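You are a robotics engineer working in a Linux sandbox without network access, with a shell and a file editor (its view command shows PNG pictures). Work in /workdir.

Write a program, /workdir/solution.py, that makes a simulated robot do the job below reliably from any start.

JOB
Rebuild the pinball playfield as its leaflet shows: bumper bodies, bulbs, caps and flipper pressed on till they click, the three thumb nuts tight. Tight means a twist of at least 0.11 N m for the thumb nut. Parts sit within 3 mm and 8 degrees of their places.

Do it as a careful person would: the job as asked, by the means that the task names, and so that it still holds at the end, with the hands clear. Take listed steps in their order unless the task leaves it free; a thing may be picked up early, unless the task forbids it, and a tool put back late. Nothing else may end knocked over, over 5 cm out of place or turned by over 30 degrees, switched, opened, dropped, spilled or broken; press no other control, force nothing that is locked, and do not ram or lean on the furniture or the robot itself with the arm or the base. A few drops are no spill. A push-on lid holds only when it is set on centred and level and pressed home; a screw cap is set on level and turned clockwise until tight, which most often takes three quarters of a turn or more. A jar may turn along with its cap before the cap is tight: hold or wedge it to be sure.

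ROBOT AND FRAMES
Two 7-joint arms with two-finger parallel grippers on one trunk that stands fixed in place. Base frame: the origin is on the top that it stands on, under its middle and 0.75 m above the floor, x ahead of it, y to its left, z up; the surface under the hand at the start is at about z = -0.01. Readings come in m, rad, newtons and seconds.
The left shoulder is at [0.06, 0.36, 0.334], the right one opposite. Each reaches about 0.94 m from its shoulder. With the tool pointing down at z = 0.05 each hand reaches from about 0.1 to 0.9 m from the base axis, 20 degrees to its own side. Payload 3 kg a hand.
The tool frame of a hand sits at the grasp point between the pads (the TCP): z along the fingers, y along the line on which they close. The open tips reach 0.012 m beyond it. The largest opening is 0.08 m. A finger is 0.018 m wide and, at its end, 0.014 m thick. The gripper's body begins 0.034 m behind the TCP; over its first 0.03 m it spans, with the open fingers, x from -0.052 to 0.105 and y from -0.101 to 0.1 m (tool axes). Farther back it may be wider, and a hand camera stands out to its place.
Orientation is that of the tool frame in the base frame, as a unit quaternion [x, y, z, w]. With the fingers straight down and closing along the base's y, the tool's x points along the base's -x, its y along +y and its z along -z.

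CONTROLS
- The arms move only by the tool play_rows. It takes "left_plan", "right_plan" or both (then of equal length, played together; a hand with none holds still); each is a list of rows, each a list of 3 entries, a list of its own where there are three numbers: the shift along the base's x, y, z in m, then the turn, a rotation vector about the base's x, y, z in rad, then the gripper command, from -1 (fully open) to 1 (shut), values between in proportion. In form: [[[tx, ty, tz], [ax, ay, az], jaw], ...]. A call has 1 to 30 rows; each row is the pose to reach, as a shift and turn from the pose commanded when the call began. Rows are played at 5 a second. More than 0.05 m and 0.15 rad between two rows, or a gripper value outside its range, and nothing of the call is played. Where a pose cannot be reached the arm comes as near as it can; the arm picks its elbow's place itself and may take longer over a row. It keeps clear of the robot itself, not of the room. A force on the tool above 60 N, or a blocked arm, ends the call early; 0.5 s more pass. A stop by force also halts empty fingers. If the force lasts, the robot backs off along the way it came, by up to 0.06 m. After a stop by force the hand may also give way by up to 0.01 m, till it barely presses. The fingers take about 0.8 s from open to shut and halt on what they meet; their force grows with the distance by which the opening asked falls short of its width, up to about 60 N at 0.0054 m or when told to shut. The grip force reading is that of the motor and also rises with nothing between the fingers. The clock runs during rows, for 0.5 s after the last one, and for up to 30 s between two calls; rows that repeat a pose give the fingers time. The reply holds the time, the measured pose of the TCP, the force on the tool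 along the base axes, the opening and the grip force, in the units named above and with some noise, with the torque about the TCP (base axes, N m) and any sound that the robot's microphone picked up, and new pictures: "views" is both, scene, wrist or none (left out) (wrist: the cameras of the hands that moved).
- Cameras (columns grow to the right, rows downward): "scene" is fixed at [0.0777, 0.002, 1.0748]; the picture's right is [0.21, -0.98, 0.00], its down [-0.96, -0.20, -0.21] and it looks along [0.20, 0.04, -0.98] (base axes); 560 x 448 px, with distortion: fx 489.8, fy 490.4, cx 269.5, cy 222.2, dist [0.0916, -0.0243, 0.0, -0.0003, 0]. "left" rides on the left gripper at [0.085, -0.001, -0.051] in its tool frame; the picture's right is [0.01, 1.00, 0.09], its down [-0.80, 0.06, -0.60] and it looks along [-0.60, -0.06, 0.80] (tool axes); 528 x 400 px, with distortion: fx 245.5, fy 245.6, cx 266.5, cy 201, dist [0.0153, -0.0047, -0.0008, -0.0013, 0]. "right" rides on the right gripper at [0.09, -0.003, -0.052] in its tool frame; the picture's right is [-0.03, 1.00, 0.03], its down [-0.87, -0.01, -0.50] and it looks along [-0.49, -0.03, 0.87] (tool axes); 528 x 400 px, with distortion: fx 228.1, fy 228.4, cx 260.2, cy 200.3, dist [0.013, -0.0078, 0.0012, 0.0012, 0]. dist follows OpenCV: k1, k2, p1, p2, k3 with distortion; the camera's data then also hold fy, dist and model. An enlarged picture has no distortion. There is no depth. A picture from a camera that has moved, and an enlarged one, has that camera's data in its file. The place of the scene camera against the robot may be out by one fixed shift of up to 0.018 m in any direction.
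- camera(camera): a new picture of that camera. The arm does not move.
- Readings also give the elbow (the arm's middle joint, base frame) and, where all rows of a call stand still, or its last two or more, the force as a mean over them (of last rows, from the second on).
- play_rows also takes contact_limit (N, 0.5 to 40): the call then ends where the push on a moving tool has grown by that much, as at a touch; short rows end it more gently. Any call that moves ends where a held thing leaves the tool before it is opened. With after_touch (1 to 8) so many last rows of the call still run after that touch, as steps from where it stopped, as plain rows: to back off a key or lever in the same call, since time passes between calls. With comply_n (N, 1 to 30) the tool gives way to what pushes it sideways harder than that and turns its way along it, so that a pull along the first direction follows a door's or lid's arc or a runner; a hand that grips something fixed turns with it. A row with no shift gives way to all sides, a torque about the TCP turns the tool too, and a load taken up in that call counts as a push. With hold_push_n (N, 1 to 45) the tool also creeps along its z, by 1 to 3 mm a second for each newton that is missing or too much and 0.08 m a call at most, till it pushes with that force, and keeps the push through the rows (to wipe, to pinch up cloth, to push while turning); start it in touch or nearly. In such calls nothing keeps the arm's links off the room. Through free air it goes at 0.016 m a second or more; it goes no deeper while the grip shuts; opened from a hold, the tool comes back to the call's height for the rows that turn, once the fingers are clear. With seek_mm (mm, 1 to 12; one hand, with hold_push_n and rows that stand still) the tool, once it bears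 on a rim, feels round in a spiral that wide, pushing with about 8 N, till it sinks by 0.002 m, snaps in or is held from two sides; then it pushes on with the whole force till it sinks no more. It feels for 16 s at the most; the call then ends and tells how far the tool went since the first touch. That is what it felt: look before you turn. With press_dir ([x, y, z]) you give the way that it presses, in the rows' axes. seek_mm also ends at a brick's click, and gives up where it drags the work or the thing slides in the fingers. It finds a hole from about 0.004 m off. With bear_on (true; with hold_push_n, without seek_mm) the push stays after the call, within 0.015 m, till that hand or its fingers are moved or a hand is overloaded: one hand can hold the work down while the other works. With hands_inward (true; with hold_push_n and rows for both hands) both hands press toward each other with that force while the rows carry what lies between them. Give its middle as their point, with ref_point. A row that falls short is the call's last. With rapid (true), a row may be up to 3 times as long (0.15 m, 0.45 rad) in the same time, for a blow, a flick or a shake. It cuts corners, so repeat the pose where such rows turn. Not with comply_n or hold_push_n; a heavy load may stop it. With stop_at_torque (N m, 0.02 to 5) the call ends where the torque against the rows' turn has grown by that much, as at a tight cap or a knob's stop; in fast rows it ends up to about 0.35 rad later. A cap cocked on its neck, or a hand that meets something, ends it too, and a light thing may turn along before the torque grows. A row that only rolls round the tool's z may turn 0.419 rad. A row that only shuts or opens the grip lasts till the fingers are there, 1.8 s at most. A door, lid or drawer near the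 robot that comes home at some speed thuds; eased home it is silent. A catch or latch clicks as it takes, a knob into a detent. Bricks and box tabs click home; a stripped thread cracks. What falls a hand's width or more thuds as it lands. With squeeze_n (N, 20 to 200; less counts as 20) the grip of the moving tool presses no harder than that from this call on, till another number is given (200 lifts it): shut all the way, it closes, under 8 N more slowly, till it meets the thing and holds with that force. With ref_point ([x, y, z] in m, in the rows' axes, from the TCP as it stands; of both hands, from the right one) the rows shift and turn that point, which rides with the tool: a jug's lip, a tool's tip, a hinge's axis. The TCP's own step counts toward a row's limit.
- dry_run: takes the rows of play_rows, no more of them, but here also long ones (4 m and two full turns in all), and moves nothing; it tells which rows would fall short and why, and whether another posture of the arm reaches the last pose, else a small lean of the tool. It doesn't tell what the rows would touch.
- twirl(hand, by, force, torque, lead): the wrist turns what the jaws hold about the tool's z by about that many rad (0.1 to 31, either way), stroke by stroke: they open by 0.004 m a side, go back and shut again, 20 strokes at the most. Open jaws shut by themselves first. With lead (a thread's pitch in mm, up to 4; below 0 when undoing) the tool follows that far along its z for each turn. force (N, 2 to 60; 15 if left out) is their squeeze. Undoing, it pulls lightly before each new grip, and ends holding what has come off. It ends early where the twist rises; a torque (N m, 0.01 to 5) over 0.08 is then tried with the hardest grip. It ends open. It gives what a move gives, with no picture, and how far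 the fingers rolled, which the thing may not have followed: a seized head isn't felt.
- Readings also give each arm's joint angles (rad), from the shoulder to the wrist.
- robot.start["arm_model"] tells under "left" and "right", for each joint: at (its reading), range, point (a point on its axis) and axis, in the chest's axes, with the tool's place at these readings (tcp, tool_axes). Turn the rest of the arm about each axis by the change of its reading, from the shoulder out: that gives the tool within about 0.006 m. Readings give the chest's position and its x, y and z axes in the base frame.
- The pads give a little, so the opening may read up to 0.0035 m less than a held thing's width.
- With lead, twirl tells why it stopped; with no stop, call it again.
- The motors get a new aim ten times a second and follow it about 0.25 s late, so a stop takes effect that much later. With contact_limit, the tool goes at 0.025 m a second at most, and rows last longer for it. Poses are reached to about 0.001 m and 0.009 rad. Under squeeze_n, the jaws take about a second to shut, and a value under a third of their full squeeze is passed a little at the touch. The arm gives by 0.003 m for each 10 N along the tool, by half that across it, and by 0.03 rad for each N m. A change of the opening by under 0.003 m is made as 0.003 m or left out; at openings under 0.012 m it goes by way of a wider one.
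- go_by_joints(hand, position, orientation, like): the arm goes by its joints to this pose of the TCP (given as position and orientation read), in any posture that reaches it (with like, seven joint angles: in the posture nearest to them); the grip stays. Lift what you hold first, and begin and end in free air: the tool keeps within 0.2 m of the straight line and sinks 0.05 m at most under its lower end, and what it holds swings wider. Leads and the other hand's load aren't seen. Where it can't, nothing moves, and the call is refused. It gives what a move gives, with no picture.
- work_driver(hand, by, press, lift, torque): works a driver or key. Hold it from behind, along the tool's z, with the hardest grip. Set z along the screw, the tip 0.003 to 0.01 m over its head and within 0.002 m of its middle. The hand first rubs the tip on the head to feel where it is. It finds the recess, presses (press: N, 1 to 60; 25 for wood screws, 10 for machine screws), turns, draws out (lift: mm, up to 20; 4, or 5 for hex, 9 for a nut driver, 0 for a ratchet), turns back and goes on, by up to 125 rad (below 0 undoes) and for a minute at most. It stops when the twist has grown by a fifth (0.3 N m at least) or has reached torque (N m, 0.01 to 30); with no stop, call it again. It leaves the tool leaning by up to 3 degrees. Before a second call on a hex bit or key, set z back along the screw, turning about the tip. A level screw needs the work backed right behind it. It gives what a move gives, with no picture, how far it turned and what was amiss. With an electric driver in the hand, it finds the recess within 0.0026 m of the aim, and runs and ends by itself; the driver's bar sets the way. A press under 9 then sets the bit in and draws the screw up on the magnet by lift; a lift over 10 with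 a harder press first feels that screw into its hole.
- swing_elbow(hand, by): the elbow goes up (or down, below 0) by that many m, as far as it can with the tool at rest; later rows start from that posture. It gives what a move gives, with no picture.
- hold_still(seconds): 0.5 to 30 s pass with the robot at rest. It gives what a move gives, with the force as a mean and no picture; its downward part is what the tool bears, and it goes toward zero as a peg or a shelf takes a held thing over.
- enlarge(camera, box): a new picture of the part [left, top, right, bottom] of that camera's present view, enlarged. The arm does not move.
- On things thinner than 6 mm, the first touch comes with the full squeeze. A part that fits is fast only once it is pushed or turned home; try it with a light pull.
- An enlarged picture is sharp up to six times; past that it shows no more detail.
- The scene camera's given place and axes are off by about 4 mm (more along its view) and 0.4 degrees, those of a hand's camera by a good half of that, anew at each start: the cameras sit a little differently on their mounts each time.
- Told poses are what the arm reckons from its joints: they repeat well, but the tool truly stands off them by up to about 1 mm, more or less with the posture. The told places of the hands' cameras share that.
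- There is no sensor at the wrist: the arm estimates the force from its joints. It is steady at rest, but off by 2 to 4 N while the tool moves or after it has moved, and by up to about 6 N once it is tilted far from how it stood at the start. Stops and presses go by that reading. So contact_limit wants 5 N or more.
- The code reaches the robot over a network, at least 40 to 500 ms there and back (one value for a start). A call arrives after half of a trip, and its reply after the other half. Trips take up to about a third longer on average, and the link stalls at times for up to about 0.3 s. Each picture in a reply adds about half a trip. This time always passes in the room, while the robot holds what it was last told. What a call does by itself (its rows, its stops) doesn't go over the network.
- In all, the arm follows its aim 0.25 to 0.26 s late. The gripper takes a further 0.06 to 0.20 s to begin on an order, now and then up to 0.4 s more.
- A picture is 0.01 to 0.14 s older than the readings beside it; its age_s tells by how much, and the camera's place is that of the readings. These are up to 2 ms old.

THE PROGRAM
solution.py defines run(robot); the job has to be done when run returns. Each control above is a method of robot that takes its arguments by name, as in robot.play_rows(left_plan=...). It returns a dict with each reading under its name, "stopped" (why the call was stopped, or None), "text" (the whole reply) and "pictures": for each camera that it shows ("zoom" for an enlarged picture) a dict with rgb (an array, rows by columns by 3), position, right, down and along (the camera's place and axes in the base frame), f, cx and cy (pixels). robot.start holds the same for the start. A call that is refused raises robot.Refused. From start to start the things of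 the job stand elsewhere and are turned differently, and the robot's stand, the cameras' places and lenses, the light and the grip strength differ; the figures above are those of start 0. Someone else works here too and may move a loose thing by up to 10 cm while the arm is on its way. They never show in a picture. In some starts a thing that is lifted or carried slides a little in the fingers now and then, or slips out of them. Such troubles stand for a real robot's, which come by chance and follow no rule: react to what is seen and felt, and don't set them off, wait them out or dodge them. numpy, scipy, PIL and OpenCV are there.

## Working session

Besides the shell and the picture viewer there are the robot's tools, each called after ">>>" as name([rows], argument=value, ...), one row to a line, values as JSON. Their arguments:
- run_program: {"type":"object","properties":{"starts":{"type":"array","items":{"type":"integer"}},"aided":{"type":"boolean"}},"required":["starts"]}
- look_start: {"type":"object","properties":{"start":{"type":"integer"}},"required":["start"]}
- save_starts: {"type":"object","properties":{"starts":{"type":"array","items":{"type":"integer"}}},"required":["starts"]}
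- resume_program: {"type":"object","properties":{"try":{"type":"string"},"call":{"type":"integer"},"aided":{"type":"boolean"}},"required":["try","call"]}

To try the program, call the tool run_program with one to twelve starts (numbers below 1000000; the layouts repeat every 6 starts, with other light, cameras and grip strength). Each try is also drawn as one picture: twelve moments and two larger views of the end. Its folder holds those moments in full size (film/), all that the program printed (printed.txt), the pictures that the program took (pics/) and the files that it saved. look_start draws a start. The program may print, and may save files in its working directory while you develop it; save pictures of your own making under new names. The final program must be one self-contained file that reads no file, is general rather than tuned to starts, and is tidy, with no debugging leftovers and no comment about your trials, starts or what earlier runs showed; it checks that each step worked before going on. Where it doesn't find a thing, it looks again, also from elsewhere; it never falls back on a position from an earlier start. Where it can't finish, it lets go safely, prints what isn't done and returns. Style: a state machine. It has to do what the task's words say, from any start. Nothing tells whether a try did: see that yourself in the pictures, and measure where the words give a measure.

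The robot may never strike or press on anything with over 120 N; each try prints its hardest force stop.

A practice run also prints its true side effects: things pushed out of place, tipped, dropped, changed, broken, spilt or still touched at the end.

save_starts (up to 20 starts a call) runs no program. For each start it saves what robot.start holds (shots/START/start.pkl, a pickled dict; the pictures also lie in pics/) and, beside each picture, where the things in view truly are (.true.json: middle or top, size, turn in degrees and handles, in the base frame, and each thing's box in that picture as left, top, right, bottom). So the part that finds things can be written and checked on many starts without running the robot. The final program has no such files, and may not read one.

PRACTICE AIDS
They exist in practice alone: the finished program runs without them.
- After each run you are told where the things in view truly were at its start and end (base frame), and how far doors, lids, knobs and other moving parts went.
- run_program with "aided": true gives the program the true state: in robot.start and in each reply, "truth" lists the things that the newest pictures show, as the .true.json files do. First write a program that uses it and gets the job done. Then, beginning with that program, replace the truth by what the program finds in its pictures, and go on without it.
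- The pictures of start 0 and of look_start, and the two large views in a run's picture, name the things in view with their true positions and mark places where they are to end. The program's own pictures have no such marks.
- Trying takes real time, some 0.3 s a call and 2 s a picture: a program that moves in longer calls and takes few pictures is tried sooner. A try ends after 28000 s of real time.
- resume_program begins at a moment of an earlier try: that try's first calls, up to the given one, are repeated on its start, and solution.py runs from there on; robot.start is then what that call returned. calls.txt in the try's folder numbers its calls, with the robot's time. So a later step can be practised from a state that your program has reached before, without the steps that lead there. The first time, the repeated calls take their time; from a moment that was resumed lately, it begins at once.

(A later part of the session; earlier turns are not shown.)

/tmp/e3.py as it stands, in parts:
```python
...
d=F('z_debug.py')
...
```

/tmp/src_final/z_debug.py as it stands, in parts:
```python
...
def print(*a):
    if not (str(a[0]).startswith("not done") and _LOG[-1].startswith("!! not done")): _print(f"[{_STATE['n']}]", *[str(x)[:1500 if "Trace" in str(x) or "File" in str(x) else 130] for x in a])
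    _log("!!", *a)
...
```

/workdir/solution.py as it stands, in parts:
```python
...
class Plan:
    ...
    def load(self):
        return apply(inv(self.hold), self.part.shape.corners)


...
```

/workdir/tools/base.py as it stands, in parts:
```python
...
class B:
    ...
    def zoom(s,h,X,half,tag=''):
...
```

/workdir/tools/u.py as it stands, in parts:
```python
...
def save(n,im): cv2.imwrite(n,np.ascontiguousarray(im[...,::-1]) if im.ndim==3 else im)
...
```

View /tmp/ends.png

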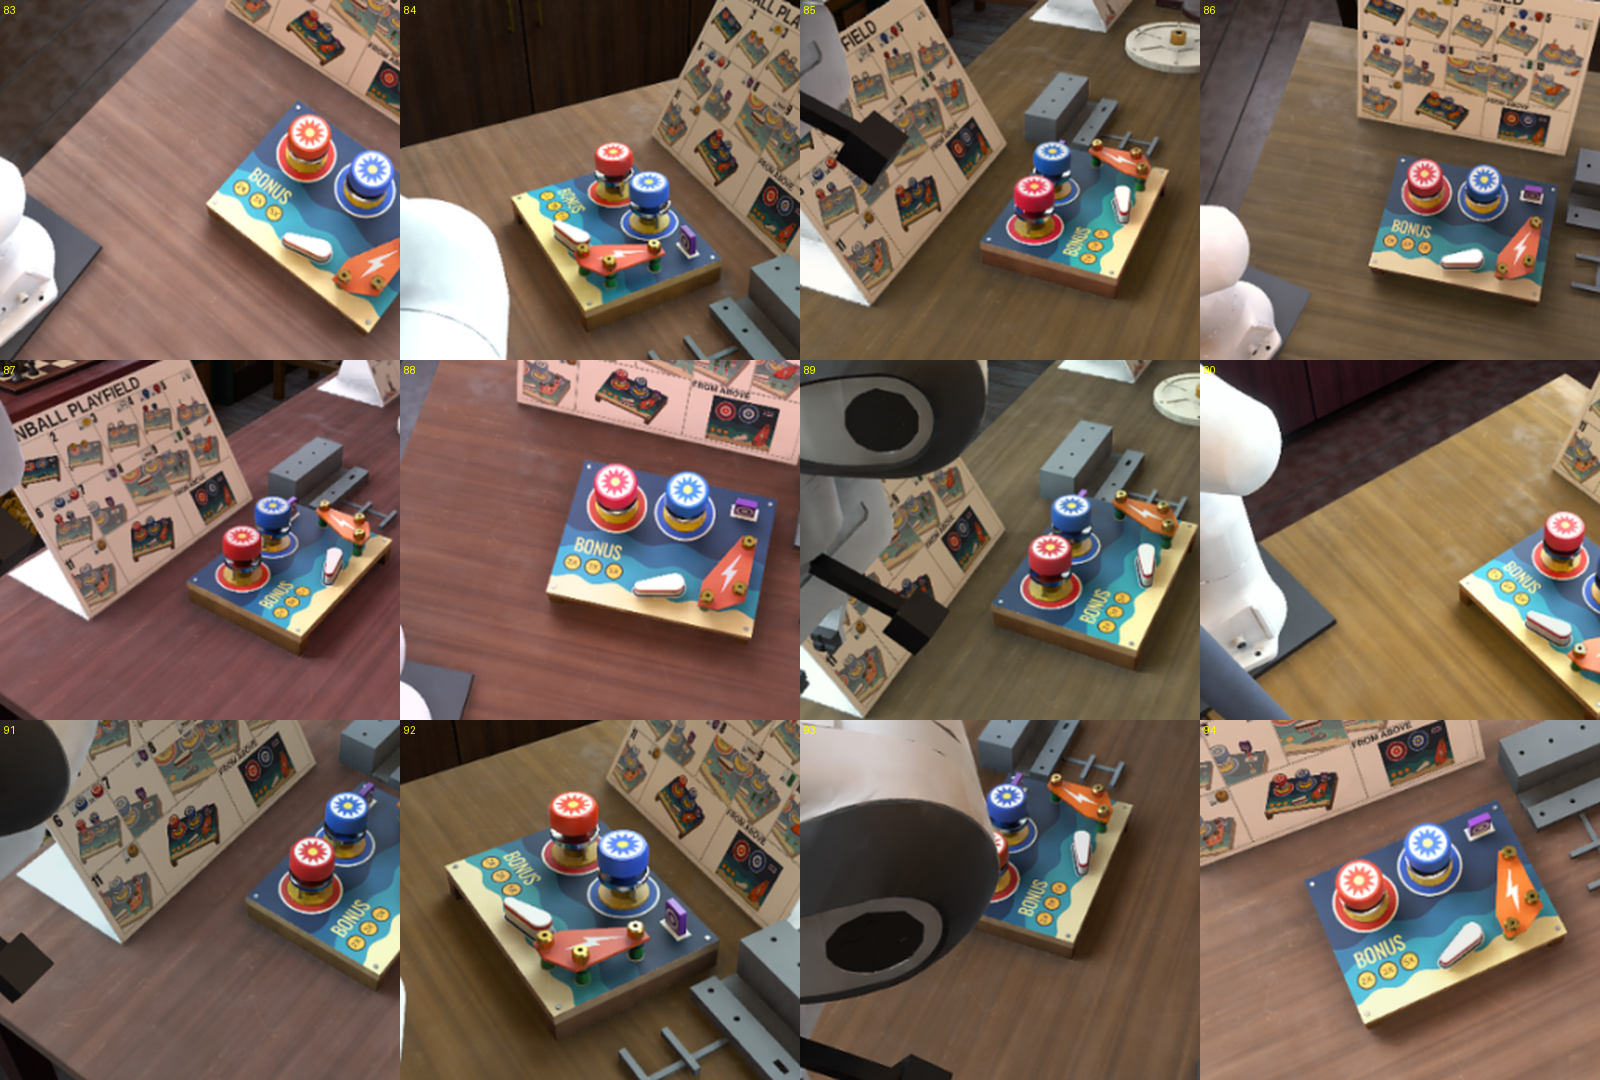

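```bash
cd /workdir && python3 - <<'EOF'
from PIL import Image, ImageDraw
import glob
W=Image.new('RGB',(1600,620))
for r,s in enumerate((85,90)):
    ims=[sorted(glob.glob(f'/workdir/runs/037_start{s}/film/*'))[11]]
    ps=sorted(glob.glob(f'/workdir/runs/037_start{s}/pics/*.png')+glob.glob(f'/workdir/runs/037_start{s}/pics/*.jpg'))
    ims+=[ps[-2],ps[-8],ps[-14]]
    for k,f in enumerate(ims):
        im=Image.open(f).convert('RGB')
        if k==0: im=im.crop((260,90,540,300))
        im=im.resize((400,300),Image.LANCZOS); ImageDraw.Draw(im).text((4,4),f'{s} '+f.split('/')[-1],fill='yellow'); W.paste(im,(k*400,r*310))
W.save('/tmp/ends.png')
EOF
```

```text
(no output)
```

View /tmp/ends.png

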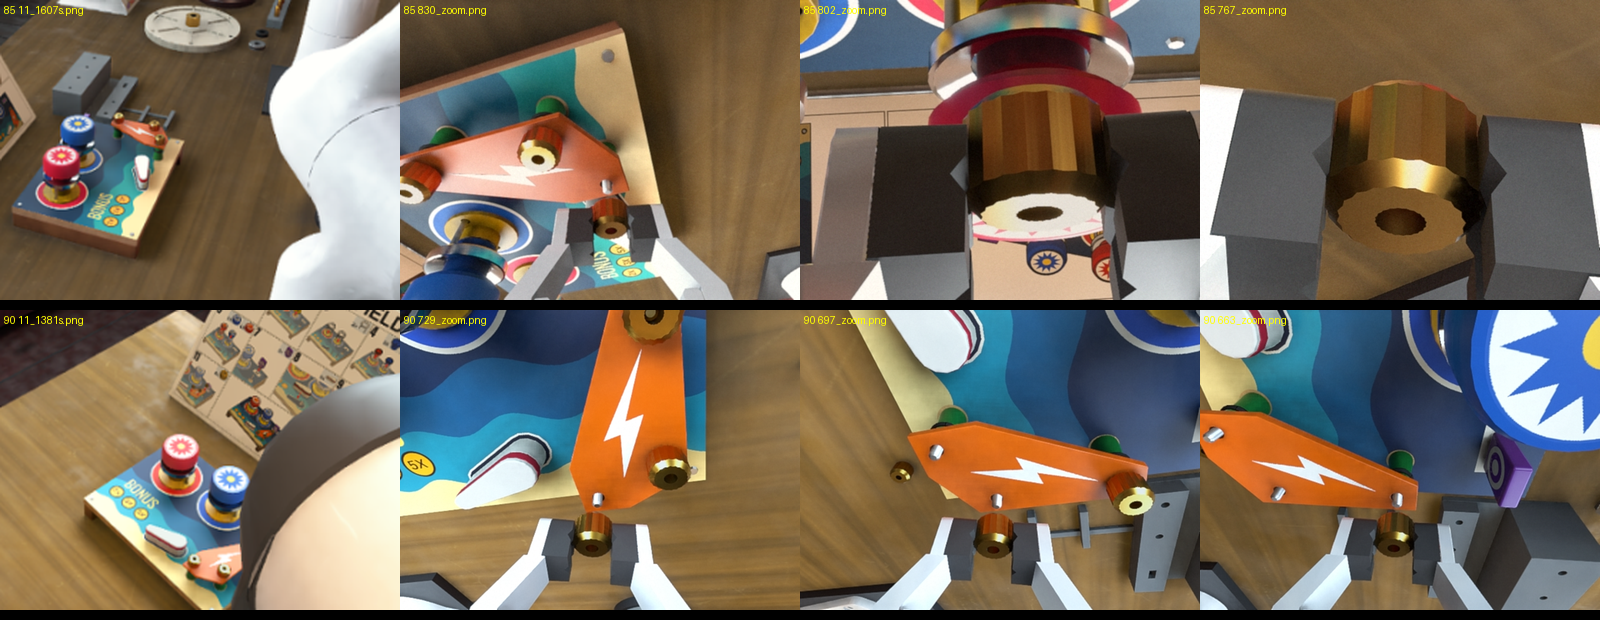

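```bash
cd /workdir && python3 - <<'EOF'
from PIL import Image, ImageDraw
import glob, json, numpy as np
T=np.array([0.427,-0.049,0.041]); hits=[]
for f in sorted(glob.glob('/workdir/runs/037_start85/pics/*zoom.png'))[-70:]:
    try: d=json.load(open(f[:-4]+'.json'))
    except Exception as e: print(e); break
    v=T-np.array(d['position']); z=v@d['along']; u=d['cx']+d['f']*(v@d['right'])/z; w=d['cy']+d['f']*(v@d['down'])/z
    W,H=Image.open(f).size
    if z>0 and 20<u<W-20 and 20<w<H-20: hits.append((f,u,w))
print([h[0][-12:-9] for h in hits])
O=Image.new('RGB',(1600,300))
for k,(f,u,w) in enumerate(hits[-4:]):
    im=Image.open(f).convert('RGB'); ImageDraw.Draw(im).ellipse((u-6,w-6,u+6,w+6),outline='lime',width=3); im=im.resize((400,300)); ImageDraw.Draw(im).text((4,4),f[-12:],fill='yellow'); O.paste(im,(400*k,0))
O.save('/tmp/ends.png')
EOF
md5sum solution.py runs/037_start94/solution.py; cat runs/037_start*/printed.txt | sort | uniq -c
```

```text
['581', '582', '591', '674', '739']
5ed9f9013aa2fe21b65ba065d9c9c0e8  solution.py
5ed9f9013aa2fe21b65ba065d9c9c0e8  runs/037_start94/solution.py
      1 approach: the flipper is not where it was
      1 approach: the nut is not where it was
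      2 approach: the skirt is not where it was
      1 approach: the target is not where it was
      3 press: the bulb did not click
```

View /tmp/ends.png

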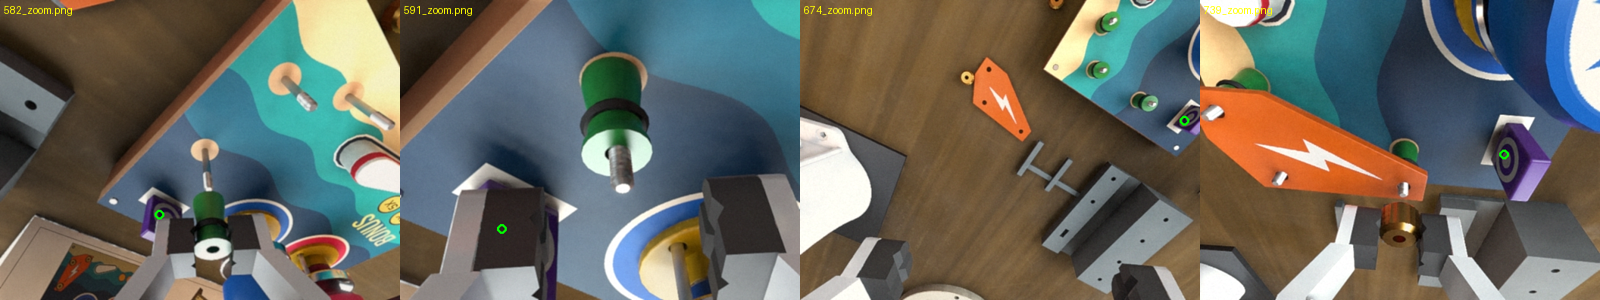

